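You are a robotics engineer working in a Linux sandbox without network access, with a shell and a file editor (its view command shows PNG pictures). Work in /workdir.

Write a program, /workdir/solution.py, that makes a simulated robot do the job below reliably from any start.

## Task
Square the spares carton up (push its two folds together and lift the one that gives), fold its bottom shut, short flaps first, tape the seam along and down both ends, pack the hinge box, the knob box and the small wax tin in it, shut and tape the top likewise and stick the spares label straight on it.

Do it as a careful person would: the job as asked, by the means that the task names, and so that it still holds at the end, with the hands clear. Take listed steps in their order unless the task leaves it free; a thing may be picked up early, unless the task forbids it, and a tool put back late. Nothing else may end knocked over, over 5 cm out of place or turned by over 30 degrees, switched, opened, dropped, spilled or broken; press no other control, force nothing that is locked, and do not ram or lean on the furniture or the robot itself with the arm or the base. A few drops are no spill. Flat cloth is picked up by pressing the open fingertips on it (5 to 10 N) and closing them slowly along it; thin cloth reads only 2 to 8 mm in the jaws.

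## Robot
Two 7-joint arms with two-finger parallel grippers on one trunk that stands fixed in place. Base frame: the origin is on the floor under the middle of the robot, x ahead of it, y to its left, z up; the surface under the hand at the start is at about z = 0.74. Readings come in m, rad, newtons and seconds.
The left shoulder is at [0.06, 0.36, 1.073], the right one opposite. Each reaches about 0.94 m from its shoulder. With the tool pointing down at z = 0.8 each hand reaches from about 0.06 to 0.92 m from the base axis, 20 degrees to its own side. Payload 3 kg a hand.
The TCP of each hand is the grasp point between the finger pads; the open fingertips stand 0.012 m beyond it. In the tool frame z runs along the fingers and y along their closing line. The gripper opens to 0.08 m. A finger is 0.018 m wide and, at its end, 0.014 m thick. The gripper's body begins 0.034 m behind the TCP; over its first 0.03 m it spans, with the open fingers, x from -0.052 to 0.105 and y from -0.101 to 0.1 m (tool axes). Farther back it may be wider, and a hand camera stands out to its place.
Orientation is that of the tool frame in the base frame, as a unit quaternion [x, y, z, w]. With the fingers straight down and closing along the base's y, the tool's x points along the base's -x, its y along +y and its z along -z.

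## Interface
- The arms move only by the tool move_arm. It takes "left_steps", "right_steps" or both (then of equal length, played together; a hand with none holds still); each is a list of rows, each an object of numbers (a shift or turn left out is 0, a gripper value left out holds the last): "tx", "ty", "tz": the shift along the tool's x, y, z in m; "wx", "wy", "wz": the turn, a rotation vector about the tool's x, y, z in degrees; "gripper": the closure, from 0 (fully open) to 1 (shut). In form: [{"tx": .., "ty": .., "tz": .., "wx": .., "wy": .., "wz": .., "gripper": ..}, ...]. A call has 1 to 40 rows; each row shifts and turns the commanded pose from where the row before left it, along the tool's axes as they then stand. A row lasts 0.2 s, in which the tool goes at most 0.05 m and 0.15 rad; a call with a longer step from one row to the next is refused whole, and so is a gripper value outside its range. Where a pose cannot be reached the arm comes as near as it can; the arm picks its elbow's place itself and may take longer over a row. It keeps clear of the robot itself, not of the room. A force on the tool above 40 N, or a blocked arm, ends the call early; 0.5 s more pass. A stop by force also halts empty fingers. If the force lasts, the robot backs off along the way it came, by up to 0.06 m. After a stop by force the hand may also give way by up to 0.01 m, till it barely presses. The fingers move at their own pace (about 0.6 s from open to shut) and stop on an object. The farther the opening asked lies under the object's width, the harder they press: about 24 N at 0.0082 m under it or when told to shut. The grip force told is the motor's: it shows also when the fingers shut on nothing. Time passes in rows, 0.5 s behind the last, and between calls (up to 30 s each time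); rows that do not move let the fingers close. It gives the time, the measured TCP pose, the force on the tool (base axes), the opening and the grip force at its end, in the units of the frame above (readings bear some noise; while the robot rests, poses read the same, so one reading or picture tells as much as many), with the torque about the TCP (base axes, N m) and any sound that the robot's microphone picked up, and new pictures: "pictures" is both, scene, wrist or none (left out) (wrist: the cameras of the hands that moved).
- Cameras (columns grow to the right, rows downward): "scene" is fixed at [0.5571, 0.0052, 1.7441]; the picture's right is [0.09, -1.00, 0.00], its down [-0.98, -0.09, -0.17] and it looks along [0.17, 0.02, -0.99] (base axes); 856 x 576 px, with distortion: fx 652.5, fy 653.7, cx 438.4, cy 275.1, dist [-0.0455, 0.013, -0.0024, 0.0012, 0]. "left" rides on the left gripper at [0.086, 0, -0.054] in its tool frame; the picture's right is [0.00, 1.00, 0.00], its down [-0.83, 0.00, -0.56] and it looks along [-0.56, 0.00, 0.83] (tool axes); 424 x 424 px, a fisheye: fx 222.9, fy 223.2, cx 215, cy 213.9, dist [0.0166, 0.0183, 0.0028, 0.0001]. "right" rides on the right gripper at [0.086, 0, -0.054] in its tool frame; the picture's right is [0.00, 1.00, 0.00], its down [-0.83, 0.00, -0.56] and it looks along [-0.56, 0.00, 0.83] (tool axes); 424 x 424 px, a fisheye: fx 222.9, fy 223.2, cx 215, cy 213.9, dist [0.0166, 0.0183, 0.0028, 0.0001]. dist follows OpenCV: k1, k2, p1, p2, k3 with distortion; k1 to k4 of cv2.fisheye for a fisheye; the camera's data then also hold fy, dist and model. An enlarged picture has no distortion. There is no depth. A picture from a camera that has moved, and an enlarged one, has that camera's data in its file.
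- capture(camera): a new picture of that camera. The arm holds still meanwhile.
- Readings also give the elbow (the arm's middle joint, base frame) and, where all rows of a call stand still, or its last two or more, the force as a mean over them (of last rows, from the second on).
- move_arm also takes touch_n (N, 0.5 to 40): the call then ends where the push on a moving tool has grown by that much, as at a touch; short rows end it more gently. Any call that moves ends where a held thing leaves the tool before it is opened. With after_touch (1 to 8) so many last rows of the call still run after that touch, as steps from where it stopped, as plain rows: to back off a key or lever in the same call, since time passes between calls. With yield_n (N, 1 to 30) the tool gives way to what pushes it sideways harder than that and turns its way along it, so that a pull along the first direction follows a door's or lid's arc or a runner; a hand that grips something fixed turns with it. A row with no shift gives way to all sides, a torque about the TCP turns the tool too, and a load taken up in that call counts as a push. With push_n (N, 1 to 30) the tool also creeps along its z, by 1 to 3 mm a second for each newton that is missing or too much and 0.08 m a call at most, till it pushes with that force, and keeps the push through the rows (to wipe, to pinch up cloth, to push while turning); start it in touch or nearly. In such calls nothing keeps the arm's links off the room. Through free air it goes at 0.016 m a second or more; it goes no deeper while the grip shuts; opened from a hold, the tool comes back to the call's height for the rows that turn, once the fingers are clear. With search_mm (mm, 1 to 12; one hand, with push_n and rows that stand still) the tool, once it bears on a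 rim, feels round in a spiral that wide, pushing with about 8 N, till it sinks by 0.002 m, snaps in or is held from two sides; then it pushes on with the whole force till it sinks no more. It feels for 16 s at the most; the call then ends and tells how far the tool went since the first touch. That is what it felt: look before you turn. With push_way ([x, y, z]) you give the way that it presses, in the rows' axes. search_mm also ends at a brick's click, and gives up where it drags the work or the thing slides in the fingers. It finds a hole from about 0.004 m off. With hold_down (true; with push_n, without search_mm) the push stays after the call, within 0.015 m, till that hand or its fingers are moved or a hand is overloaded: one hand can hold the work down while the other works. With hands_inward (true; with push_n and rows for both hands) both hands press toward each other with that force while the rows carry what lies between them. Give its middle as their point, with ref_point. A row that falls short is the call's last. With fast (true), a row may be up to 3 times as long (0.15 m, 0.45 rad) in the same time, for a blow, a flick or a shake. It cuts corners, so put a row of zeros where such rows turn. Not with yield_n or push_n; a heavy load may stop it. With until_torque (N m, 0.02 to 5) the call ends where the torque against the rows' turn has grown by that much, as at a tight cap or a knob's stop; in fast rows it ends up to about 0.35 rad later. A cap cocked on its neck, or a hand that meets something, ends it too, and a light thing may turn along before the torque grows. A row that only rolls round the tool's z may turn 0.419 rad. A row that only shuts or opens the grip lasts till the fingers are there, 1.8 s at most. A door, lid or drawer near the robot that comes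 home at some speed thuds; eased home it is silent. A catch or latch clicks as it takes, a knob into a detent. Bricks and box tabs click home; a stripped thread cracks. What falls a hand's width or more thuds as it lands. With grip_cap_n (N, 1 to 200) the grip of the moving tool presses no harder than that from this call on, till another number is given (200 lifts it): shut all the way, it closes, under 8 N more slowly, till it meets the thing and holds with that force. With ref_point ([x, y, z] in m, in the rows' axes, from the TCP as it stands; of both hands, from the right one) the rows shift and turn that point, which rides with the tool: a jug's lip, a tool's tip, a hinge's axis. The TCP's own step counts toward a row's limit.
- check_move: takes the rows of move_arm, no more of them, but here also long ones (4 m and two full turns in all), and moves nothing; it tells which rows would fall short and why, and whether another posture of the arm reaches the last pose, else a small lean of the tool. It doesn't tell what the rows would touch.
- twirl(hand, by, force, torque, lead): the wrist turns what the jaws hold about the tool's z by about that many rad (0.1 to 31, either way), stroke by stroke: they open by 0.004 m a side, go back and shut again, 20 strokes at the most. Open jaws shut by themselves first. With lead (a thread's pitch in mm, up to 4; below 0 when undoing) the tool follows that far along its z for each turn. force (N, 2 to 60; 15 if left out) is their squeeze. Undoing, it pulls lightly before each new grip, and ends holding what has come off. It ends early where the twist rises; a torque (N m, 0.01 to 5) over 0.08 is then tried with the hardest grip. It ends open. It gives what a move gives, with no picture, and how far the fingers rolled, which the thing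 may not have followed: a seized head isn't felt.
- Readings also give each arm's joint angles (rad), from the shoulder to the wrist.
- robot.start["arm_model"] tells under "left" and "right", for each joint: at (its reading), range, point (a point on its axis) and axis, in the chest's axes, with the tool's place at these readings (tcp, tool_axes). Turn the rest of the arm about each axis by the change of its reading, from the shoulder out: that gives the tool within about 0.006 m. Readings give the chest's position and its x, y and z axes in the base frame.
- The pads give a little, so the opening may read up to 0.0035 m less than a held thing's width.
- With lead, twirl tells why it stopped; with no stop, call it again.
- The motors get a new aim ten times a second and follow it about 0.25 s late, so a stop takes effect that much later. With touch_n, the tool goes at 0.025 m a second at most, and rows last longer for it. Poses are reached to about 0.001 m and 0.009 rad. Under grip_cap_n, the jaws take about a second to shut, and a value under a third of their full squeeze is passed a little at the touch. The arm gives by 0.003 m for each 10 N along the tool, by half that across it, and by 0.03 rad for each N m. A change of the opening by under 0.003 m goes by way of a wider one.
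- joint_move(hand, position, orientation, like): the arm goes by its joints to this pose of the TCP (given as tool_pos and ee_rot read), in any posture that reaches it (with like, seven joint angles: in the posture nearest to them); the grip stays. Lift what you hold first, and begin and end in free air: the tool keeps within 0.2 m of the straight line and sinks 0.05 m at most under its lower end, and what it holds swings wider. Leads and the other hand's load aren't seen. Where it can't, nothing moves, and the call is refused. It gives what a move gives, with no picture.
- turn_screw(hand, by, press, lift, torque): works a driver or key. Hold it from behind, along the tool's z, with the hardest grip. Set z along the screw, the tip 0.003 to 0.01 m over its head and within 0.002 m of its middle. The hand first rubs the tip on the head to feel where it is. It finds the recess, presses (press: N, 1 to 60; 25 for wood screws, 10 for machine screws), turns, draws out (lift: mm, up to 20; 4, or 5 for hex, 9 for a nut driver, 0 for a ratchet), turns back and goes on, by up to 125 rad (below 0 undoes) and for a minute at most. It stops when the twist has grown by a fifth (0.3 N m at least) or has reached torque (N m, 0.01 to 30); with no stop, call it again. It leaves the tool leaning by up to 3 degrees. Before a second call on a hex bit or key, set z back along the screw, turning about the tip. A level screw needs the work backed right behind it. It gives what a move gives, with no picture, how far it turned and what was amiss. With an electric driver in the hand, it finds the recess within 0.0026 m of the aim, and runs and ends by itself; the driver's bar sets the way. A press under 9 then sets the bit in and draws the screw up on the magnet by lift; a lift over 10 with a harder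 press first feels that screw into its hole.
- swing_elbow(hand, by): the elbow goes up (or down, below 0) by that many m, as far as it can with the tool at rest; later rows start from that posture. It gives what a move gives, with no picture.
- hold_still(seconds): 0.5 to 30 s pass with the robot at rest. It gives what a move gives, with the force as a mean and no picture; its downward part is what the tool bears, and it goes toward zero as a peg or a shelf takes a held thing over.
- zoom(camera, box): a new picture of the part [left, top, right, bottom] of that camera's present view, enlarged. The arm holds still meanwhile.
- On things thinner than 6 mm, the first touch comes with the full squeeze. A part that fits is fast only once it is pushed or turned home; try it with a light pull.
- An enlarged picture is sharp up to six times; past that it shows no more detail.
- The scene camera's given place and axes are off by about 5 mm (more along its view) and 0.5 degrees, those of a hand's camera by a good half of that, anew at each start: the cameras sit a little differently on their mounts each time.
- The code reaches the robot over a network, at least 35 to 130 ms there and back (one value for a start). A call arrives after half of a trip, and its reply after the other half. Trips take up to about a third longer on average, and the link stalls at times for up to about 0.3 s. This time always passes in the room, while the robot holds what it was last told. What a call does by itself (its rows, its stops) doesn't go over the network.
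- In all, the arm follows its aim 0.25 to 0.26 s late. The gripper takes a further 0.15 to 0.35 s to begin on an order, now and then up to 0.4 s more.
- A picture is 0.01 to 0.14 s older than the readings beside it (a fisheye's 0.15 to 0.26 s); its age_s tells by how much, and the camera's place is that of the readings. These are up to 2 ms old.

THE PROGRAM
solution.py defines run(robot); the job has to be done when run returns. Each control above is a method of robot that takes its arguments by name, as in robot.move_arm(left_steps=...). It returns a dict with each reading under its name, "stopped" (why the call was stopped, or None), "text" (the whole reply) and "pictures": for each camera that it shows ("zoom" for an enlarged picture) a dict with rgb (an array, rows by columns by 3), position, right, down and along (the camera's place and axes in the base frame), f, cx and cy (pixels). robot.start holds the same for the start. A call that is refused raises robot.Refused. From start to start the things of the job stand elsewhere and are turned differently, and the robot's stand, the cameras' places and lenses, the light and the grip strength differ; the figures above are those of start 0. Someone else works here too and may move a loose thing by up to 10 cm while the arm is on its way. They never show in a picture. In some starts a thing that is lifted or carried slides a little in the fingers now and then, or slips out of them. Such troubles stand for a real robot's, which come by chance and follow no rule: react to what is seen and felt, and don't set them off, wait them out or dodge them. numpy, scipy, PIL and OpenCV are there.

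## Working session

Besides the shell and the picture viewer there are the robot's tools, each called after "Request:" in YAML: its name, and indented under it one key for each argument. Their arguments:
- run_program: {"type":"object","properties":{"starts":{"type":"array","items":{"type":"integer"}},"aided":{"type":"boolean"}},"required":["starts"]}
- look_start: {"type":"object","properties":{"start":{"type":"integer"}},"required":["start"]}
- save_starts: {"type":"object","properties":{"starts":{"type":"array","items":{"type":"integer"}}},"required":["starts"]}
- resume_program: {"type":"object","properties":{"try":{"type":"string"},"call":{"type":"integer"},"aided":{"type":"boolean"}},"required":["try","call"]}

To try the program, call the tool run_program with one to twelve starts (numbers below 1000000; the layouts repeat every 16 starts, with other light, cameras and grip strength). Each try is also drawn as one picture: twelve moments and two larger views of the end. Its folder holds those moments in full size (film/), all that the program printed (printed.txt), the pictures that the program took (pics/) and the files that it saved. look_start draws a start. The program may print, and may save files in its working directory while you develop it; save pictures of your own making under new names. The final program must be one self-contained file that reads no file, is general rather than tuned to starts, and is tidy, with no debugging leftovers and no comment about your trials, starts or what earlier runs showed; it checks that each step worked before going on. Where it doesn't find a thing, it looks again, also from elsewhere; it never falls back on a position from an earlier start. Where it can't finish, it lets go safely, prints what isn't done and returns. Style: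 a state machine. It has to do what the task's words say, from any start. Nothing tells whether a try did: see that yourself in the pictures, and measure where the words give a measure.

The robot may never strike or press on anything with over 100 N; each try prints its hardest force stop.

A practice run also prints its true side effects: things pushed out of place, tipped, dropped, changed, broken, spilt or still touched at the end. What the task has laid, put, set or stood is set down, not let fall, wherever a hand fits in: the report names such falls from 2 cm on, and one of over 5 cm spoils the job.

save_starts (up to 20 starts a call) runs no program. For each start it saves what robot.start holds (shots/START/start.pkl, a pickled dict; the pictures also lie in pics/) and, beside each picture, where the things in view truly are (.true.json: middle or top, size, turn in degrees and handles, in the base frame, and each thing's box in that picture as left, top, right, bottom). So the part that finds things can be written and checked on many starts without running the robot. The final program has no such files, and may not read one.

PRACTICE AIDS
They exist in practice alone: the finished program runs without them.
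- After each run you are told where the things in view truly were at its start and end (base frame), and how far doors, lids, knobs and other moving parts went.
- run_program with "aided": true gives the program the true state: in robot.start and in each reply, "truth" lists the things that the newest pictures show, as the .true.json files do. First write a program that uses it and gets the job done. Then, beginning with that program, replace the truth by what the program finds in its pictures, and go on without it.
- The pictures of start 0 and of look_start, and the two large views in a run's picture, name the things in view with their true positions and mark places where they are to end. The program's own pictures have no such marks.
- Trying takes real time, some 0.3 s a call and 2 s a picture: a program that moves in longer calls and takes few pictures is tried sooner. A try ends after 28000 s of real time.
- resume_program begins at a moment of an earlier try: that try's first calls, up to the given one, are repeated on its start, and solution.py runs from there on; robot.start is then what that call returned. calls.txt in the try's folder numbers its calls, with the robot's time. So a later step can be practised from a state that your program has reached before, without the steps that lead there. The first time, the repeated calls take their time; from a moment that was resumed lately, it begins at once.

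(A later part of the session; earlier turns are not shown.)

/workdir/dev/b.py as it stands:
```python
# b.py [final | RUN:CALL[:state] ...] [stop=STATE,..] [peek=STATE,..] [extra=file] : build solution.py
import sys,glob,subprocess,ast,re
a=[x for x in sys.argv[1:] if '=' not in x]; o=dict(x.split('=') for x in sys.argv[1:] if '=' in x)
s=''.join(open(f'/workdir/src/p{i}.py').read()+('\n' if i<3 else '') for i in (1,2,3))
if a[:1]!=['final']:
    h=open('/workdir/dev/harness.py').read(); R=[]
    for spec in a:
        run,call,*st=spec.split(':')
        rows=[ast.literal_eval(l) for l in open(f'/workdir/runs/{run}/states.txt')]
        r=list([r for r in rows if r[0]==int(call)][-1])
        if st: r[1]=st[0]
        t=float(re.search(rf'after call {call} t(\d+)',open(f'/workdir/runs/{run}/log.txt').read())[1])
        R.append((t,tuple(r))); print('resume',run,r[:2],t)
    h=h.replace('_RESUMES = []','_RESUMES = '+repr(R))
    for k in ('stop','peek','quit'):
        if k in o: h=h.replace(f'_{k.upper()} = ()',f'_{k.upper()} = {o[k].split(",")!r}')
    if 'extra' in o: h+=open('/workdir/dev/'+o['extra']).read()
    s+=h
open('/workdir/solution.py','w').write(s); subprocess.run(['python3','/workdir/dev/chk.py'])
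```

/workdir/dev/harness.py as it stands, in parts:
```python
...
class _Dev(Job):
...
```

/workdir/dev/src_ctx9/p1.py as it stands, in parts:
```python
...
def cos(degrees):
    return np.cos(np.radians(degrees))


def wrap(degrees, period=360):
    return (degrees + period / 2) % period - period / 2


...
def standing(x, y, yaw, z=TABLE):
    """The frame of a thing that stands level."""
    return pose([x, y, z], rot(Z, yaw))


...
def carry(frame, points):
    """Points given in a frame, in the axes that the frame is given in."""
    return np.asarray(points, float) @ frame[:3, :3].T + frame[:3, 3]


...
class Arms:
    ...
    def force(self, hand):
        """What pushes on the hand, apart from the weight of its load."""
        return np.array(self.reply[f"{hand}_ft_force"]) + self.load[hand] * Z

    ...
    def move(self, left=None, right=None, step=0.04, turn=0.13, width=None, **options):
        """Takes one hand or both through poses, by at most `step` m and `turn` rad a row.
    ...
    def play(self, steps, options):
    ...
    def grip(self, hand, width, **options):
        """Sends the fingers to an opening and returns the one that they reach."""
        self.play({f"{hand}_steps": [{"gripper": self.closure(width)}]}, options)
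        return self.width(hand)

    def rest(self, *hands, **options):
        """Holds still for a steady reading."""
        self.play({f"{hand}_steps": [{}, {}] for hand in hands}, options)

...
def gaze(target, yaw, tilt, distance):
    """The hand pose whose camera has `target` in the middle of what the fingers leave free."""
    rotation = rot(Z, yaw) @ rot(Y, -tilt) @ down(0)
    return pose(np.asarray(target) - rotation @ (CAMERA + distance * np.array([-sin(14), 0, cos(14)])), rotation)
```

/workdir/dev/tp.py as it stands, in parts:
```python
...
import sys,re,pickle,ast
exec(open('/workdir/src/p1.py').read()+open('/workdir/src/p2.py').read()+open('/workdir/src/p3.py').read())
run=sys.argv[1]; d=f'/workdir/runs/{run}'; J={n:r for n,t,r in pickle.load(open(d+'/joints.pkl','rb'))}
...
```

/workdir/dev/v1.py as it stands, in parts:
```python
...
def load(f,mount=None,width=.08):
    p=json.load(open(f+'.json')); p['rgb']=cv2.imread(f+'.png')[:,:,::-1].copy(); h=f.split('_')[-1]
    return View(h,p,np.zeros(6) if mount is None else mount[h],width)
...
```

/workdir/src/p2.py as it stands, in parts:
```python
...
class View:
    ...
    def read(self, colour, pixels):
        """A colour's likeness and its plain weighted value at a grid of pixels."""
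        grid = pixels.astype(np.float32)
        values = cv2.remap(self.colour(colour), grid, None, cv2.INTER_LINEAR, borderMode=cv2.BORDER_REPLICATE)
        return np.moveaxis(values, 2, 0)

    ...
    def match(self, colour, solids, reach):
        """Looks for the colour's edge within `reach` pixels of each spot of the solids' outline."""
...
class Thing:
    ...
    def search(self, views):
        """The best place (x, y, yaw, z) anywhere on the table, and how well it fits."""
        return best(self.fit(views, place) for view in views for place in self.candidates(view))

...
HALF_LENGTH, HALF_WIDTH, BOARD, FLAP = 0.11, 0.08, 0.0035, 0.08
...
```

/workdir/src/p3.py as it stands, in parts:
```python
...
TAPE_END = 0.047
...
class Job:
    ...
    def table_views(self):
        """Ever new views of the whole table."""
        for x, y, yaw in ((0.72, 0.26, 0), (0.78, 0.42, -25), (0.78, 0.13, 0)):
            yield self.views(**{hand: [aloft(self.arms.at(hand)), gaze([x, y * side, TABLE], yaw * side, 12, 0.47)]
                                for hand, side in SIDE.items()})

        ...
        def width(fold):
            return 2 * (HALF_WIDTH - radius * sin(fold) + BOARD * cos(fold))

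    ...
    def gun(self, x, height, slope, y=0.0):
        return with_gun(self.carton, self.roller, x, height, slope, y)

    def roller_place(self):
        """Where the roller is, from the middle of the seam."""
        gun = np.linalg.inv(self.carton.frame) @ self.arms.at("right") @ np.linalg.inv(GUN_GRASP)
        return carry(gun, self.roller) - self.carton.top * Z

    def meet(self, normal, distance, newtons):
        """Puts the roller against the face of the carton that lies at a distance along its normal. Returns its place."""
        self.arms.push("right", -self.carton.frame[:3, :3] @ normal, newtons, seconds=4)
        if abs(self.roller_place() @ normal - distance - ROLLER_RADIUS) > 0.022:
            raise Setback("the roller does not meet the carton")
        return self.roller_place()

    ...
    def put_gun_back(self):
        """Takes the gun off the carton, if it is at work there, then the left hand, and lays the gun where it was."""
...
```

View /workdir/pics/m.png

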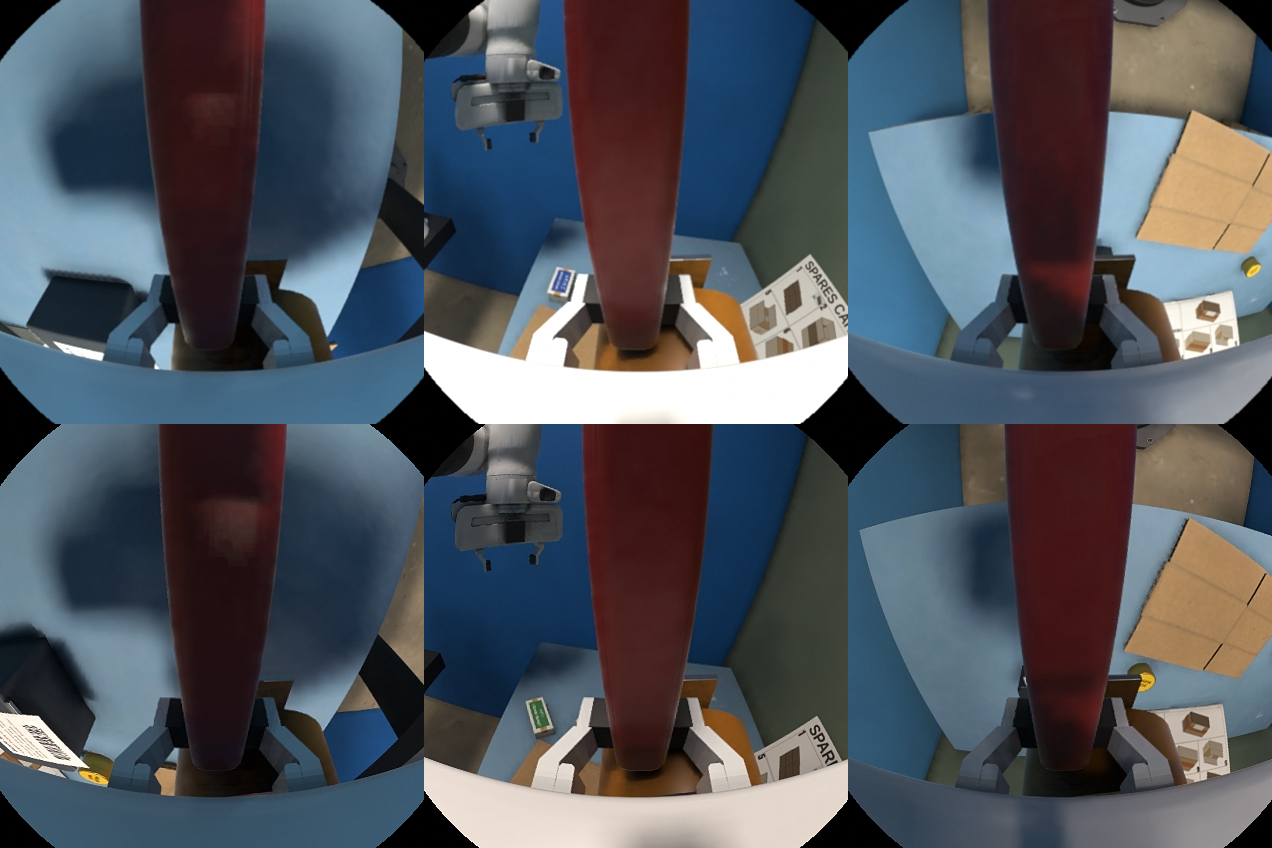

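```bash
cd /workdir; cat > dev/mo.py <<'E'
# mo.py GLOB.. : torque at the far wall, on top and at the near wall -> sideways place of the contact
import sys,glob,re,pickle,ast
import numpy as np
np.set_printoptions(precision=2,suppress=True,linewidth=200)
for d in sorted(f for g in sys.argv[1:] for f in glob.glob('/workdir/runs/'+g)):
    L=open(d+'/log.txt').read().splitlines(); J={j[0]:j[2] for j in pickle.load(open(d+'/joints.pkl','rb'))}
    N={int(m[1]):l for l in L if (m:=re.match(r'  (\d+) t',l))}
    F=lambda n: np.array(re.search(r' R\[.*?\] f\[(.*?)\]',N[n])[1].split(),float)+[0,0,4.1]
    for i,l in enumerate(L):
        if l.startswith('STATE tape_far_end'):
            n=int(l.split()[4]); k=''.join('r' if 'rip' in L[i+j] else '-' for j in (2,3)); o=f'{d[-3:]} {k}'
            for m in range(n+1,n+14):
                if m not in N or not re.search('tape_(far|seam|near)',N[m]): break
                if ' R[' not in N[m]: continue
                f=F(m); M=np.array(J[m]['right_moment'])
                if abs(f[0])>2.8: o+=f" | wall{m-n} f{f[0]:.0f} fy{f[1]:.1f} Mx{M[0]:.2f} y{-M[2]/f[0]*1000:.0f}"
                elif f[2]>4: o+=f" | top{m-n} f{f[2]:.0f} fy{f[1]:.1f} Mx{M[0]:.2f} Mz{M[2]:.2f}"
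            print(o[:210])
E
python3 dev/mo.py '047*' '045*'
```

```text
228 rr | wall2 f5 fy-0.5 Mx-0.06 y13 | top4 f5 fy0.1 Mx0.03 Mz0.00 | top5 f11 fy-0.9 Mx-0.02 Mz0.00 | top9 f5 fy0.5 Mx-0.01 Mz-0.02 | wall11 f-4 fy0.5 Mx0.02 y-18 | wall12 f-5 fy-0.4 Mx-0.07 y-25 | wall13 f-3 f
228 rr | wall2 f3 fy-0.2 Mx0.02 y-27 | top4 f5 fy0.8 Mx-0.02 Mz-0.03 | top5 f10 fy0.9 Mx-0.03 Mz0.02 | top9 f5 fy-0.6 Mx-0.03 Mz-0.03 | wall12 f-5 fy0.3 Mx-0.03 y10 | wall13 f-3 fy-0.4 Mx-0.04 y-3
243 -r | wall2 f3 fy-0.6 Mx-0.02 y7 | top5 f8 fy-0.4 Mx-0.01 Mz0.00 | top9 f6 fy-1.1 Mx-0.01 Mz-0.05 | wall11 f-4 fy0.7 Mx0.04 y-9 | wall12 f-4 fy0.8 Mx0.05 y0
243 rr | wall2 f5 fy0.0 Mx0.06 y-12 | top4 f6 fy0.7 Mx-0.06 Mz0.00 | top5 f9 fy0.2 Mx0.07 Mz0.00 | wall11 f-4 fy0.0 Mx0.00 y8 | wall12 f-6 fy-0.2 Mx-0.03 y10 | wall13 f-4 fy-0.7 Mx0.01 y28
249 rr | wall2 f4 fy0.0 Mx-0.04 y15 | top5 f9 fy0.1 Mx-0.02 Mz0.01 | wall12 f-5 fy0.1 Mx0.05 y-4
249 rr | wall2 f3 fy0.4 Mx0.04 y-21 | top5 f9 fy0.5 Mx-0.10 Mz-0.03 | top9 f5 fy0.0 Mx-0.02 Mz-0.05 | wall11 f-4 fy-0.3 Mx-0.02 y9 | wall12 f-5 fy0.5 Mx0.02 y22 | wall13 f-3 fy0.5 Mx0.01 y17
252 rr | top5 f8 fy0.0 Mx0.06 Mz0.01 | top9 f6 fy-0.2 Mx0.00 Mz-0.01 | wall11 f-4 fy-0.4 Mx0.00 y-21 | wall12 f-5 fy-0.3 Mx-0.01 y-10 | wall13 f-4 fy0.3 Mx-0.02 y-19
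252 rr | wall2 f4 fy0.6 Mx0.04 y-18 | top5 f7 fy0.0 Mx0.08 Mz0.00 | top9 f5 fy-0.1 Mx0.01 Mz-0.01 | wall11 f-4 fy0.0 Mx0.01 y11 | wall12 f-6 fy0.3 Mx0.00 y18 | wall13 f-4 fy-1.1 Mx-0.09 y10
254 rr | wall2 f4 fy-0.2 Mx-0.05 y3 | top5 f10 fy0.1 Mx-0.06 Mz0.03 | wall11 f-4 fy-0.2 Mx0.02 y-31 | wall12 f-4 fy0.6 Mx0.05 y-11
254 rr | wall2 f5 fy-0.2 Mx0.08 y-9 | top5 f8 fy-0.1 Mx-0.12 Mz0.01 | top9 f6 fy0.3 Mx-0.01 Mz-0.06 | wall11 f-4 fy-0.8 Mx-0.03 y7 | wall12 f-5 fy-0.8 Mx0.02 y13 | wall13 f-4 fy0.3 Mx-0.06 y0
256 -- | wall2 f4 fy0.1 Mx-0.06 y22
256 --
256 -- | wall2 f4 fy-1.6 Mx-0.23 y10
256 r- | wall1 f3 fy-1.1 Mx-0.11 y29 | wall2 f4 fy-1.1 Mx-0.17 y30 | top5 f9 fy-0.6 Mx0.01 Mz0.01
256 -- | wall2 f4 fy-0.7 Mx-0.18 y13
256 -- | wall2 f4 fy-1.9 Mx-0.22 y17
258 rr | wall2 f4 fy0.6 Mx-0.06 y22 | top4 f5 fy-0.5 Mx-0.01 Mz0.00 | top5 f7 fy-0.4 Mx0.01 Mz0.03 | top9 f5 fy-0.1 Mx0.06 Mz-0.05 | wall11 f-4 fy0.6 Mx0.01 y0 | wall12 f-6 fy-0.2 Mx0.00 y-9
258 --
258 rr | wall2 f5 fy-1.5 Mx-0.11 y-19 | top5 f8 fy-0.4 Mx-0.13 Mz-0.01 | wall11 f-4 fy-0.2 Mx0.08 y11 | wall12 f-4 fy1.8 Mx0.10 y4 | wall13 f-3 fy-0.1 Mx0.08 y0
261 r- | wall2 f3 fy-0.4 Mx-0.06 y18 | top5 f8 fy-0.3 Mx0.03 Mz-0.03 | top9 f5 fy-0.5 Mx-0.01 Mz-0.03 | wall11 f-3 fy0.6 Mx0.03 y-7 | wall12 f-4 fy0.0 Mx0.01 y-11 | wall13 f-3 fy-0.4 Mx0.04 y-6
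262 rr | wall2 f5 fy0.0 Mx-0.06 y16 | top5 f9 fy0.1 Mx0.01 Mz0.00 | top9 f5 fy-0.3 Mx0.04 Mz0.03 | wall11 f-5 fy0.7 Mx0.02 y2 | wall12 f-6 fy-0.6 Mx0.04 y-8
262 rr | wall1 f3 fy-0.1 Mx-0.04 y-17 | wall2 f4 fy1.0 Mx0.04 y-5 | top5 f7 fy0.0 Mx-0.08 Mz0.02 | wall11 f-4 fy-0.3 Mx-0.03 y-8 | wall12 f-7 fy0.8 Mx-0.04 y12 | wall13 f-3 fy-1.1 Mx-0.06 y3
263 -- | wall2 f3 fy-0.2 Mx0.03 y-0
263 r- | wall2 f4 fy0.0 Mx-0.03 y17 | top5 f7 fy0.3 Mx-0.05 Mz-0.02 | wall11 f-4 fy0.7 Mx0.07 y0 | wall12 f-5 fy0.2 Mx0.03 y-6 | wall13 f-3 fy0.5 Mx0.06 y-9
263 -- | wall2 f3 fy0.0 Mx0.04 y-13
263 rr | wall2 f4 fy-0.7 Mx-0.03 y-9 | top5 f7 fy0.6 Mx0.07 Mz0.01 | wall11 f-4 fy0.1 Mx0.00 y3 | wall12 f-7 fy-1.0 Mx0.03 y11 | wall13 f-4 fy-0.7 Mx-0.04 y-2
264 -- | wall2 f4 fy0.1 Mx-0.05 y5
264 -- | wall2 f4 fy-0.9 Mx-0.09 y20
264 -r | wall2 f4 fy0.3 Mx-0.05 y18 | top5 f10 fy0.4 Mx-0.05 Mz0.02 | wall11 f-3 fy0.8 Mx0.02 y-19 | wall12 f-4 fy0.0 Mx0.07 y-17
264 rr | wall2 f4 fy-0.4 Mx0.02 y-5 | top5 f8 fy-0.5 Mx-0.13 Mz-0.04 | top9 f5 fy-0.1 Mx-0.07 Mz-0.05 | wall11 f-4 fy-0.6 Mx-0.05 y-9
266 rr | wall2 f4 fy-0.5 Mx-0.04 y14 | top5 f7 fy0.1 Mx-0.04 Mz0.00 | wall11 f-5 fy-0.1 Mx-0.03 y-13 | wall12 f-4 fy-0.3 Mx-0.03 y-18
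266 rr | wall2 f4 fy0.0 Mx-0.04 y-16 | top4 f6 fy0.0 Mx-0.06 Mz0.00 | top5 f10 fy-0.3 Mx0.01 Mz0.02 | top9 f4 fy-0.1 Mx-0.01 Mz-0.02 | wall11 f-4 fy-0.2 Mx-0.06 y0 | wall12 f-6 fy-0.2 Mx0.07 y13 | wall13 f-3 fy
```

```bash
cd /workdir; cp -r src dev/src_ctx10
cat > dev/x6.py <<'E'

def _true_y(s, picture="wrist"):
    a = s.arms; a.play({"right_steps": [{}] * 5}, dict(pictures=picture))
    T = {t["name"]: t for t in a.reply.get("truth") or []}
    C = [t for n, ts in a.robot.truth for t in ts if t["name"] == "spares carton inside"][-1]
    g = T["red tape gun"]; F = standing(*C["top"][:2], wrap(C["yaw"], 180))
    droop = cos(80) * np.tan(np.radians(g["yaw"] - wrap(C["yaw"], 180)))
    y = carry(np.linalg.inv(F), g["centre"])[1] + 0.141 * droop
    print(f"  P true y {y*1000:.1f} droop {np.degrees(droop):.1f} nominal {s.roller_place()*1000} f{a.force('right')} M{a.reply['right_moment']} w{a.width('right')*1000:.1f} carton yaw {C['yaw']} sounds {a.sounds}", file=_log)
    return y

def _try(s):
    a = s.arms
    a.grip("right", 0); g = a.reply["right_grip_force"]
    y0 = _true_y(s, "both")
    if g < 25 or 28 < g < 31.5: plan = [(y, 0.009) for y in (0.02, 0.016, 0.013, 0.01, 0.007, 0.004, 0.0)]
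    elif g > 37: plan = [(-y, 0.009) for y in (0.02, 0.016, 0.013, 0.01, 0.007, 0.004, 0.0)]
    else: plan = [(0.0, d) for d in (0.0, 0.002, 0.004, 0.006, 0.008, 0.01)]
    print("  P grip", g, file=_log)
    wall = None
    for y, d in plan:
        y -= y0
        a.move(right=s.gun(0.135, -TAPE_END, 80, y), step=0.01)
        a.sounds = ""
        if wall is None: wall = s.meet(X, HALF_LENGTH + BOARD, 2.5)[0]
        a.move(right=[s.gun(wall - d, -TAPE_END, 80, y), s.gun(wall - d, -0.03, 80, y)], step=0.004)
        print(f"  P plan y{(y+y0)*1000:.0f} d{d*1000:.0f}", file=_log)
        _true_y(s)
        if "rip" in a.sounds:
            for h in (-0.02, -0.01, 0.0, 0.01):
                a.sounds = ""
                a.move(right=s.gun(wall - d, h, 80, y), step=0.004); _true_y(s)
            break
        a.move(right=s.gun(0.135, -0.03, 80, y), step=0.01)
    a.move(right=s.gun(0.145, 0.04, 80), step=0.01)
    s.put_gun_back()
    a.move(left=gaze([s.carton.x + 0.11, s.carton.y, 0.9], -120, 35, 0.3))
    a.rest("left", pictures="both")
    return None
_try.__name__ = "tape_far_end"
_Dev.tape_far_end = _try
E
python3 - <<'E'
s=open('/workdir/src/p3.py').read()
s=s.replace("(0.78, 0.42, -25)","(0.78, 0.42, 25)")
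open('/workdir/src/p3.py','w').write(s)
E
python3 dev/b.py extra=x6.py quit=tape_far
```

```text
(no output)
```

Request:
run_program:
  starts: [256,228,263,264,258]
  aided: true

```text
start 256: the program ran to its end; ended at 278 s after 129 calls; force stops 0; side effects: none; picture: runs/049_start256/film.png
truly, at the start (base frame, m): hinge box middle [0.613, 0.335, 0.755], turned 121.0 degrees; spares carton inside top [0.677, 0.153, 0.823], turned -107.0 degrees; knob box middle [0.754, 0.341, 0.758], turned 162.0 degrees; small wax tin middle [0.837, -0.102, 0.757], turned 72.0 degrees; spares label middle [0.828, -0.288, 0.815], turned -80.0 degrees; spares carton left bottom flap middle [0.645, 0.195, 0.748], turned to 0.0 degrees (shut 90.0, open 0.0); spares carton front bottom flap middle [0.632, 0.167, 0.742], turned to 0.0 degrees (shut 90.0, open 0.0); spares carton right bottom flap middle [0.582, -0.016, 0.745], turned to -0.0 degrees (shut 90.0, open 0.0); red tape gun middle [0.639, -0.333, 0.769], turned 92.0 degrees; spares carton back bottom flap middle [0.586, 0.014, 0.751], turned to 0.0 degrees (shut 90.0, open 0.0); spares carton right wall middle [0.665, -0.042, 0.745], turned to 2.0 degrees (shut 90.0, open 0.0); spares carton left wall middle [0.728, 0.169, 0.748], turned to 2.0 degrees (shut 90.0, open 0.0); spares carton back wall middle [0.674, -0.013, 0.751], turned to 178.0 degrees (shut 90.0, open 0.0); spares carton right top flap middle [0.749, -0.066, 0.745], turned to -0.0 degrees (shut 90.0, open 0.0); spares carton back top flap middle [0.761, -0.039, 0.751], turned to 0.0 degrees (shut 90.0, open 0.0); spares carton left top flap middle [0.812, 0.144, 0.748], turned to 0.0 degrees (shut 90.0, open 0.0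)
truly, at the end (base frame, m): spares carton middle [0.618, 0.146, 0.742], turned -85.0 degrees; hinge box middle [0.622, 0.4, 0.755], turned 128.0 degrees; spares carton inside top [0.573, 0.142, 0.823], turned -85.0 degrees; knob box middle [0.771, 0.396, 0.758], turned 167.0 degrees; small wax tin middle [0.695, 0.519, 0.757], turned 114.0 degrees; spares label middle [0.828, -0.288, 0.815], turned -80.0 degrees; spares carton back bottom flap middle [0.537, 0.031, 0.864], turned to -0.1 degrees (shut 90.0, open 0.0); spares carton back wall middle [0.628, 0.039, 0.864], turned to 132.5 degrees (shut 90.0, open 0.0); spares carton right bottom flap middle [0.546, -0.026, 0.801], turned to 0.0 degrees (shut 90.0, open 0.0); spares carton right wall middle [0.633, -0.018, 0.801], turned to 47.5 degrees (shut 90.0, open 0.0); spares carton left bottom flap middle [0.525, 0.195, 0.804], turned to 0.0 degrees (shut 90.0, open 0.0); spares carton back top flap middle [0.719, 0.048, 0.863], turned to 0.1 degrees (shut 90.0, open 0.0); spares carton left wall middle [0.612, 0.204, 0.804], turned to 47.5 degrees (shut 90.0, open 0.0); spares carton front bottom flap middle [0.527, 0.138, 0.742], turned to 0.1 degrees (shut 90.0, open 0.0); spares carton right top flap middle [0.72, -0.009, 0.802], turned to 1.3 degrees (shut 90.0, open 0.0); spares carton left top flap middle [0.699, 0.212, 0.804], turned to -1.0 degrees (shut 90.0, open 0.0)
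truly, parts that move: spares carton left bottom flap turns from 90 (shut) to 0 (open) degrees: 0 at the start, 0 to 0 on the way, 0 at the end; spares carton front bottom flap turns from 90 (shut) to 0 (open) degrees: 0 at the start, 0 to 0.1 on the way, 0.1 at the end; spares carton right bottom flap turns from 90 (shut) to 0 (open) degrees: -0 at the start, -0 to -0 on the way, 0 at the end; spares carton back bottom flap turns from 90 (shut) to 0 (open) degrees: 0 at the start, -12.6 to 0 on the way, -0.1 at the end; spares carton right wall turns from 90 (shut) to 0 (open) degrees: 2 at the start, 2 to 135 on the way, 47.5 at the end; spares carton left wall turns from 90 (shut) to 0 (open) degrees: 2 at the start, 2 to 135 on the way, 47.5 at the end; spares carton back wall turns from 90 (shut) to 0 (open) degrees: 178 at the start, 45 to 178 on the way, 132.5 at the end; spares carton right top flap turns from 90 (shut) to 0 (open) degrees: -0 at the start, -0 to 1.5 on the way, 1.3 at the end
stand_up: the fingers missed the flap
stand_up: the fingers missed the flap
stand_up: the fingers missed the flap
stand_up: the fingers missed the flap
stand_up: the fingers missed the flap
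Not done: square the carton up, fold the bottom shut, tape the bottom, pack the carton, fold the top shut, tape the top, stick the label on.

start 228: the program ran to its end; ended at 370 s after 155 calls; force stops 0; side effects: none; picture: runs/049_start228/film.png
truly, at the start (base frame, m): spares carton middle [0.725, 0.113, 0.742], turned -102.0 degrees; hinge box middle [0.773, 0.31, 0.755], turned 36.0 degrees; spares carton inside top [0.681, 0.123, 0.823], turned -102.0 degrees; knob box middle [0.664, 0.305, 0.758], turned 88.0 degrees; small wax tin middle [0.919, 0.23, 0.757], turned 129.0 degrees; spares label middle [0.844, -0.282, 0.815], turned -99.0 degrees; spares carton right bottom flap middle [0.6, -0.054, 0.745], turned to -0.0 degrees (shut 90.0, open 0.0); spares carton left bottom flap middle [0.646, 0.161, 0.748], turned to 0.0 degrees (shut 90.0, open 0.0); spares carton back bottom flap middle [0.602, -0.024, 0.751], turned to 0.0 degrees (shut 90.0, open 0.0); spares carton front bottom flap middle [0.636, 0.133, 0.742], turned to 0.0 degrees (shut 90.0, open 0.0); spares carton back wall middle [0.691, -0.043, 0.751], turned to 178.0 degrees (shut 90.0, open 0.0); spares carton left wall middle [0.731, 0.143, 0.748], turned to 2.0 degrees (shut 90.0, open 0.0); spares carton back top flap middle [0.781, -0.062, 0.751], turned to 0.0 degrees (shut 90.0, open 0.0); red tape gun middle [0.696, -0.385, 0.769], turned 80.0 degrees; label feeder middle [0.87, -0.286, 0.777], turned -99.0 degrees; spares carton left top flap middle [0.817, 0.124, 0.748], turned to 0.0 degrees (shut 90.0, open 0.0)
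truly, at the end (base frame, m): spares carton middle [0.64, -0.084, 0.871], turned 1.0 degrees; hinge box middle [0.795, 0.331, 0.755], turned 38.0 degrees; spares carton inside top [0.639, -0.002, 0.916], turned 1.0 degrees; knob box middle [0.645, 0.356, 0.758], turned 93.0 degrees; small wax tin middle [0.77, 0.456, 0.757], turned 145.0 degrees; spares label middle [0.844, -0.282, 0.815], turned -99.0 degrees; spares carton right bottom flap middle [0.713, 0.0, 0.918], turned to 89.9 degrees (shut 90.0, open 0.0); spares carton back bottom flap middle [0.645, 0.039, 0.922], turned to 89.9 degrees (shut 90.0, open 0.0); spares carton right wall middle [0.754, -0.001, 0.871], turned to 87.6 degrees (shut 90.0, open 0.0); spares carton back wall middle [0.644, 0.079, 0.871], turned to 92.4 degrees (shut 90.0, open 0.0); spares carton front bottom flap middle [0.639, -0.044, 0.922], turned to 89.9 degrees (shut 90.0, open 0.0); spares carton left bottom flap middle [0.571, -0.005, 0.918], turned to 89.7 degrees (shut 90.0, open 0.0); red tape gun middle [0.696, -0.385, 0.769], turned 81.0 degrees; spares carton right top flap middle [0.753, -0.001, 0.784], turned to 1.2 degrees (shut 90.0, open 0.0); spares carton back top flap middle [0.644, 0.079, 0.78], turned to 0.7 degrees (shut 90.0, open 0.0); spares carton left wall middle [0.53, -0.004, 0.871], turned to 87.6 degrees (shut 90.0, open 0.0)
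truly, parts that move: spares carton right bottom flap turns from 90 (shut) to 0 (open) degrees: -0 at the start, -0 to 127.9 on the way, 89.9 at the end; spares carton left bottom flap turns from 90 (shut) to 0 (open) degrees: 0 at the start, 0 to 129 on the way, 89.7 at the end; spares carton back bottom flap turns from 90 (shut) to 0 (open) degrees: 0 at the start, -62.6 to 90.3 on the way, 89.9 at the end; spares carton front bottom flap turns from 90 (shut) to 0 (open) degrees: 0 at the start, -8.2 to 90.3 on the way, 89.9 at the end; spares carton back wall turns from 90 (shut) to 0 (open) degrees: 178 at the start, 45 to 178 on the way, 92.4 at the end; spares carton left wall turns from 90 (shut) to 0 (open) degrees: 2 at the start, 2 to 135 on the way, 87.6 at the end; spares carton back top flap turns from 90 (shut) to 0 (open) degrees: 0 at the start, -0.4 to 4.3 on the way, 0.7 at the end; spares carton left top flap turns from 90 (shut) to 0 (open) degrees: 0 at the start, -1.4 to 0 on the way, -1.2 at the end
tape_far_end: the left hand fell short of its aim
Not done: tape the bottom, pack the carton, fold the top shut, tape the top, stick the label on.

start 263: the program ran to its end; ended at 330 s after 139 calls; force stops 0; side effects: none; picture: runs/049_start263/film.png
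truly, at the start (base frame, m): hinge box middle [0.602, 0.423, 0.755], turned -70.0 degrees; spares carton inside top [0.629, 0.088, 0.823], turned -84.0 degrees; knob box middle [0.7, 0.307, 0.758], turned -149.0 degrees; small wax tin middle [0.777, 0.436, 0.757], turned -105.0 degrees; spares label middle [0.825, -0.278, 0.815], turned -61.0 degrees; spares carton back bottom flap middle [0.601, -0.076, 0.751], turned to 0.0 degrees (shut 90.0, open 0.0); spares carton right bottom flap middle [0.608, -0.106, 0.745], turned to -0.0 degrees (shut 90.0, open 0.0); spares carton front bottom flap middle [0.583, 0.083, 0.742], turned to 0.0 degrees (shut 90.0, open 0.0); spares carton left bottom flap middle [0.583, 0.113, 0.748], turned to 0.0 degrees (shut 90.0, open 0.0); spares carton back wall middle [0.692, -0.066, 0.751], turned to 178.0 degrees (shut 90.0, open 0.0); spares carton right wall middle [0.695, -0.096, 0.745], turned to 2.0 degrees (shut 90.0, open 0.0)
truly, at the end (base frame, m): spares carton middle [0.638, -0.062, 0.871], turned -1.0 degrees; hinge box middle [0.602, 0.423, 0.755], turned -70.0 degrees; knob box middle [0.695, 0.525, 0.758], turned -170.0 degrees; small wax tin middle [0.777, 0.436, 0.757], turned -105.0 degrees; spares label middle [0.825, -0.278, 0.815], turned -61.0 degrees; spares carton back bottom flap middle [0.648, 0.069, 0.947], turned to 53.1 degrees (shut 90.0, open 0.0); spares carton right bottom flap middle [0.714, 0.019, 0.919], turned to 88.8 degrees (shut 90.0, open 0.0); spares carton right wall middle [0.755, 0.017, 0.871], turned to 87.6 degrees (shut 90.0, open 0.0); spares carton front bottom flap middle [0.639, -0.029, 0.947], turned to 53.1 degrees (shut 90.0, open 0.0); spares carton back wall middle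 [0.648, 0.101, 0.871], turned to 92.4 degrees (shut 90.0, open 0.0); spares carton left bottom flap middle [0.572, 0.02, 0.919], turned to 88.8 degrees (shut 90.0, open 0.0); red tape gun middle [0.611, -0.344, 0.769], turned 83.0 degrees; spares carton right top flap middle [0.754, 0.017, 0.784], turned to 1.2 degrees (shut 90.0, open 0.0); spares carton back top flap middle [0.648, 0.101, 0.78], turned to 0.6 degrees (shut 90.0, open 0.0); carton leaflet middle [1.026, 0.154, 0.873], turned -81.0 degrees; spares carton left wall middle [0.531, 0.023, 0.871], turned to 87.6 degrees (shut 90.0, open 0.0)
truly, parts that move: spares carton back bottom flap turns from 90 (shut) to 0 (open) degrees: 0 at the start, -63.1 to 90.3 on the way, 53.1 at the end; spares carton right bottom flap turns from 90 (shut) to 0 (open) degrees: -0 at the start, -0 to 123.6 on the way, 88.8 at the end; spares carton front bottom flap turns from 90 (shut) to 0 (open) degrees: 0 at the start, -8.1 to 90.3 on the way, 53.1 at the end; spares carton left bottom flap turns from 90 (shut) to 0 (open) degrees: 0 at the start, 0 to 129.8 on the way, 88.8 at the end; spares carton back wall turns from 90 (shut) to 0 (open) degrees: 178 at the start, 45 to 178 on the way, 92.4 at the end; spares carton right wall turns from 90 (shut) to 0 (open) degrees: 2 at the start, 2 to 135 on the way, 87.6 at the end; spares carton left wall turns from 90 (shut) to 0 (open) degrees: 2 at the start, 2 to 135 on the way, 87.6 at the end; spares carton left top flap turns from 90 (shut) to 0 (open) degrees: 0 at the start, -1.4 to 0 on the way, -1.2 at the end
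tape_far_end: the left hand fell short of its aim
Not done: tape the bottom, pack the carton, fold the top shut, tape the top, stick the label on.

start 264: the program ran to its end; ended at 350 s after 149 calls; force stops 0; side effects: none; picture: runs/049_start264/film.png
truly, at the start (base frame, m): spares carton middle [0.732, -0.072, 0.742], turned -94.0 degrees; hinge box middle [0.777, 0.135, 0.755], turned 109.0 degrees; spares carton inside top [0.688, -0.069, 0.823], turned -94.0 degrees; knob box middle [0.681, 0.134, 0.758], turned 74.0 degrees; small wax tin middle [0.581, 0.279, 0.757], turned 45.0 degrees; spares label middle [0.874, -0.389, 0.815], turned -94.0 degrees; spares carton back bottom flap middle [0.629, -0.225, 0.751], turned to 0.0 degrees (shut 90.0, open 0.0); spares carton right bottom flap middle [0.631, -0.255, 0.745], turned to -0.0 degrees (shut 90.0, open 0.0); spares carton left bottom flap middle [0.647, -0.035, 0.748], turned to 0.0 degrees (shut 90.0, open 0.0); spares carton front bottom flap middle [0.641, -0.065, 0.742], turned to 0.0 degrees (shut 90.0, open 0.0); spares carton back wall middle [0.72, -0.231, 0.751], turned to 178.0 degrees (shut 90.0, open 0.0); spares carton right wall middle [0.718, -0.262, 0.745], turned to 2.0 degrees (shut 90.0, open 0.0); spares carton left wall middle [0.734, -0.042, 0.748], turned to 2.0 degrees (shut 90.0, open 0.0); spares carton left top flap middle [0.822, -0.048, 0.748], turned to 0.0 degrees (shut 90.0, open 0.0)
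truly, at the end (base frame, m): spares carton middle [0.636, -0.136, 0.871], turned 0.0 degrees; hinge box middle [0.82, 0.382, 0.755], turned 127.0 degrees; knob box middle [0.722, 0.281, 0.758], turned 87.0 degrees; small wax tin middle [0.581, 0.279, 0.757], turned 45.0 degrees; spares label middle [0.874, -0.389, 0.815], turned -94.0 degrees; spares carton back bottom flap middle [0.643, -0.005, 0.947], turned to 53.1 degrees (shut 90.0, open 0.0); spares carton right bottom flap middle [0.711, -0.053, 0.919], turned to 88.8 degrees (shut 90.0, open 0.0); spares carton right wall middle [0.751, -0.055, 0.871], turned to 87.6 degrees (shut 90.0, open 0.0); spares carton front bottom flap middle [0.636, -0.104, 0.947], turned to 53.1 degrees (shut 90.0, open 0.0); spares carton back wall middle [0.643, 0.027, 0.871], turned to 92.4 degrees (shut 90.0, open 0.0); spares carton left bottom flap middle [0.568, -0.056, 0.919], turned to 88.8 degrees (shut 90.0, open 0.0); red tape gun middle [0.707, -0.571, 0.769], turned 99.0 degrees; spares carton right top flap middle [0.751, -0.055, 0.784], turned to 1.2 degrees (shut 90.0, open 0.0); carton leaflet middle [0.972, -0.053, 0.873], turned -96.0 degrees; spares carton back top flap middle [0.643, 0.027, 0.78], turned to 0.7 degrees (shut 90.0, open 0.0); spares carton left wall middle [0.528, -0.054, 0.871], turned to 87.6 degrees (shut 90.0, open 0.0)
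truly, parts that move: spares carton back bottom flap turns from 90 (shut) to 0 (open) degrees: 0 at the start, -61.6 to 90.3 on the way, 53.1 at the end; spares carton right bottom flap turns from 90 (shut) to 0 (open) degrees: -0 at the start, -0 to 126.4 on the way, 88.8 at the end; spares carton left bottom flap turns from 90 (shut) to 0 (open) degrees: 0 at the start, 0 to 126.7 on the way, 88.8 at the end; spares carton front bottom flap turns from 90 (shut) to 0 (open) degrees: 0 at the start, -8.7 to 90.3 on the way, 53.1 at the end; spares carton back wall turns from 90 (shut) to 0 (open) degrees: 178 at the start, 45 to 178 on the way, 92.4 at the end; spares carton right wall turns from 90 (shut) to 0 (open) degrees: 2 at the start, 2 to 135 on the way, 87.6 at the end; spares carton left wall turns from 90 (shut) to 0 (open) degrees: 2 at the start, 2 to 135 on the way, 87.6 at the end; spares carton left top flap turns from 90 (shut) to 0 (open) degrees: 0 at the start, -1.3 to 0 on the way, -1.2 at the end
tape_far_end: the left hand fell short of its aim
Not done: tape the bottom, pack the carton, fold the top shut, tape the top, stick the label on.

start 258: the program ran to its end; ended at 339 s after 141 calls; force stops 0; side effects: none; picture: runs/049_start258/film.png
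truly, at the start (base frame, m): hinge box middle [0.819, 0.532, 0.755], turned 165.0 degrees; spares carton inside top [0.593, 0.238, 0.823], turned -79.0 degrees; knob box middle [0.64, 0.465, 0.758], turned 95.0 degrees; small wax tin middle [0.909, 0.137, 0.757], turned 179.0 degrees; spares label middle [0.787, -0.238, 0.815], turned -95.0 degrees; spares carton back bottom flap middle [0.576, 0.072, 0.751], turned to 0.0 degrees (shut 90.0, open 0.0); spares carton right bottom flap middle [0.586, 0.043, 0.745], turned to -0.0 degrees (shut 90.0, open 0.0); spares carton back wall middle [0.666, 0.089, 0.751], turned to 178.0 degrees (shut 90.0, open 0.0); spares carton right wall middle [0.672, 0.059, 0.745], turned to 2.0 degrees (shut 90.0, open 0.0); spares carton front bottom flap middle [0.547, 0.229, 0.742], turned to 0.0 degrees (shut 90.0, open 0.0); spares carton left bottom flap middle [0.545, 0.26, 0.748], turned to 0.0 degrees (shut 90.0, open 0.0); spares carton right top flap middle [0.758, 0.076, 0.745], turned to -0.0 degrees (shut 90.0, open 0.0); spares carton back top flap middle [0.756, 0.106, 0.751], turned to 0.0 degrees (shut 90.0, open 0.0); spares carton left wall middle [0.631, 0.276, 0.748], turned to 2.0 degrees (shut 90.0, open 0.0); red tape gun middle [0.65, -0.315, 0.769], turned 94.0 degrees; spares carton front top flap middle [0.726, 0.263, 0.742], turned to 0.0 degrees (shut 90.0, open 0.0)
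truly, at the end (base frame, m): spares carton middle [0.636, -0.015, 0.871], turned 1.0 degrees; spares label middle [0.787, -0.238, 0.815], turned -95.0 degrees; red tape gun middle [0.647, -0.315, 0.769], turned 96.0 degrees; label feeder middle [0.813, -0.24, 0.777], turned -95.0 degrees; spares carton back bottom flap middle [0.64, 0.116, 0.947], turned to 53.1 degrees (shut 90.0, open 0.0); spares carton right bottom flap middle [0.709, 0.07, 0.919], turned to 88.9 degrees (shut 90.0, open 0.0); spares carton right wall middle [0.75, 0.069, 0.871], turned to 87.6 degrees (shut 90.0, open 0.0); spares carton front bottom flap middle [0.636, 0.017, 0.947], turned to 53.1 degrees (shut 90.0, open 0.0); spares carton back wall middle [0.639, 0.148, 0.871], turned to 92.4 degrees (shut 90.0, open 0.0); spares carton left bottom flap middle [0.567, 0.063, 0.919], turned to 88.8 degrees (shut 90.0, open 0.0); spares carton right top flap middle [0.749, 0.069, 0.784], turned to 1.0 degrees (shut 90.0, open 0.0); spares carton front top flap middle [0.636, -0.015, 0.78], turned to 1.0 degrees (shut 90.0, open 0.0); spares carton back top flap middle [0.639, 0.148, 0.78], turned to 0.5 degrees (shut 90.0, open 0.0); carton leaflet middle [1.09, 0.085, 0.873], turned -84.0 degrees; spares carton left top flap middle [0.525, 0.064, 0.784], turned to -1.2 degrees (shut 90.0, open 0.0)
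truly, parts that move: spares carton back bottom flap turns from 90 (shut) to 0 (open) degrees: 0 at the start, -62.2 to 90.3 on the way, 53.1 at the end; spares carton right bottom flap turns from 90 (shut) to 0 (open) degrees: -0 at the start, -0 to 126.4 on the way, 88.9 at the end; spares carton back wall turns from 90 (shut) to 0 (open) degrees: 178 at the start, 45 to 178 on the way, 92.4 at the end; spares carton right wall turns from 90 (shut) to 0 (open) degrees: 2 at the start, 2 to 135 on the way, 87.6 at the end; spares carton front bottom flap turns from 90 (shut) to 0 (open) degrees: 0 at the start, -9.5 to 90.3 on the way, 53.1 at the end; spares carton left bottom flap turns from 90 (shut) to 0 (open) degrees: 0 at the start, 0 to 128.4 on the way, 88.8 at the end; spares carton right top flap turns from 90 (shut) to 0 (open) degrees: -0 at the start, -0 to 1.2 on the way, 1 at the end; spares carton back top flap turns from 90 (shut) to 0 (open) degrees: 0 at the start, -0.6 to 4.1 on the way, 0.5 at the end
Not done: tape the bottom, pack the carton, fold the top shut, tape the top, stick the label on.
```

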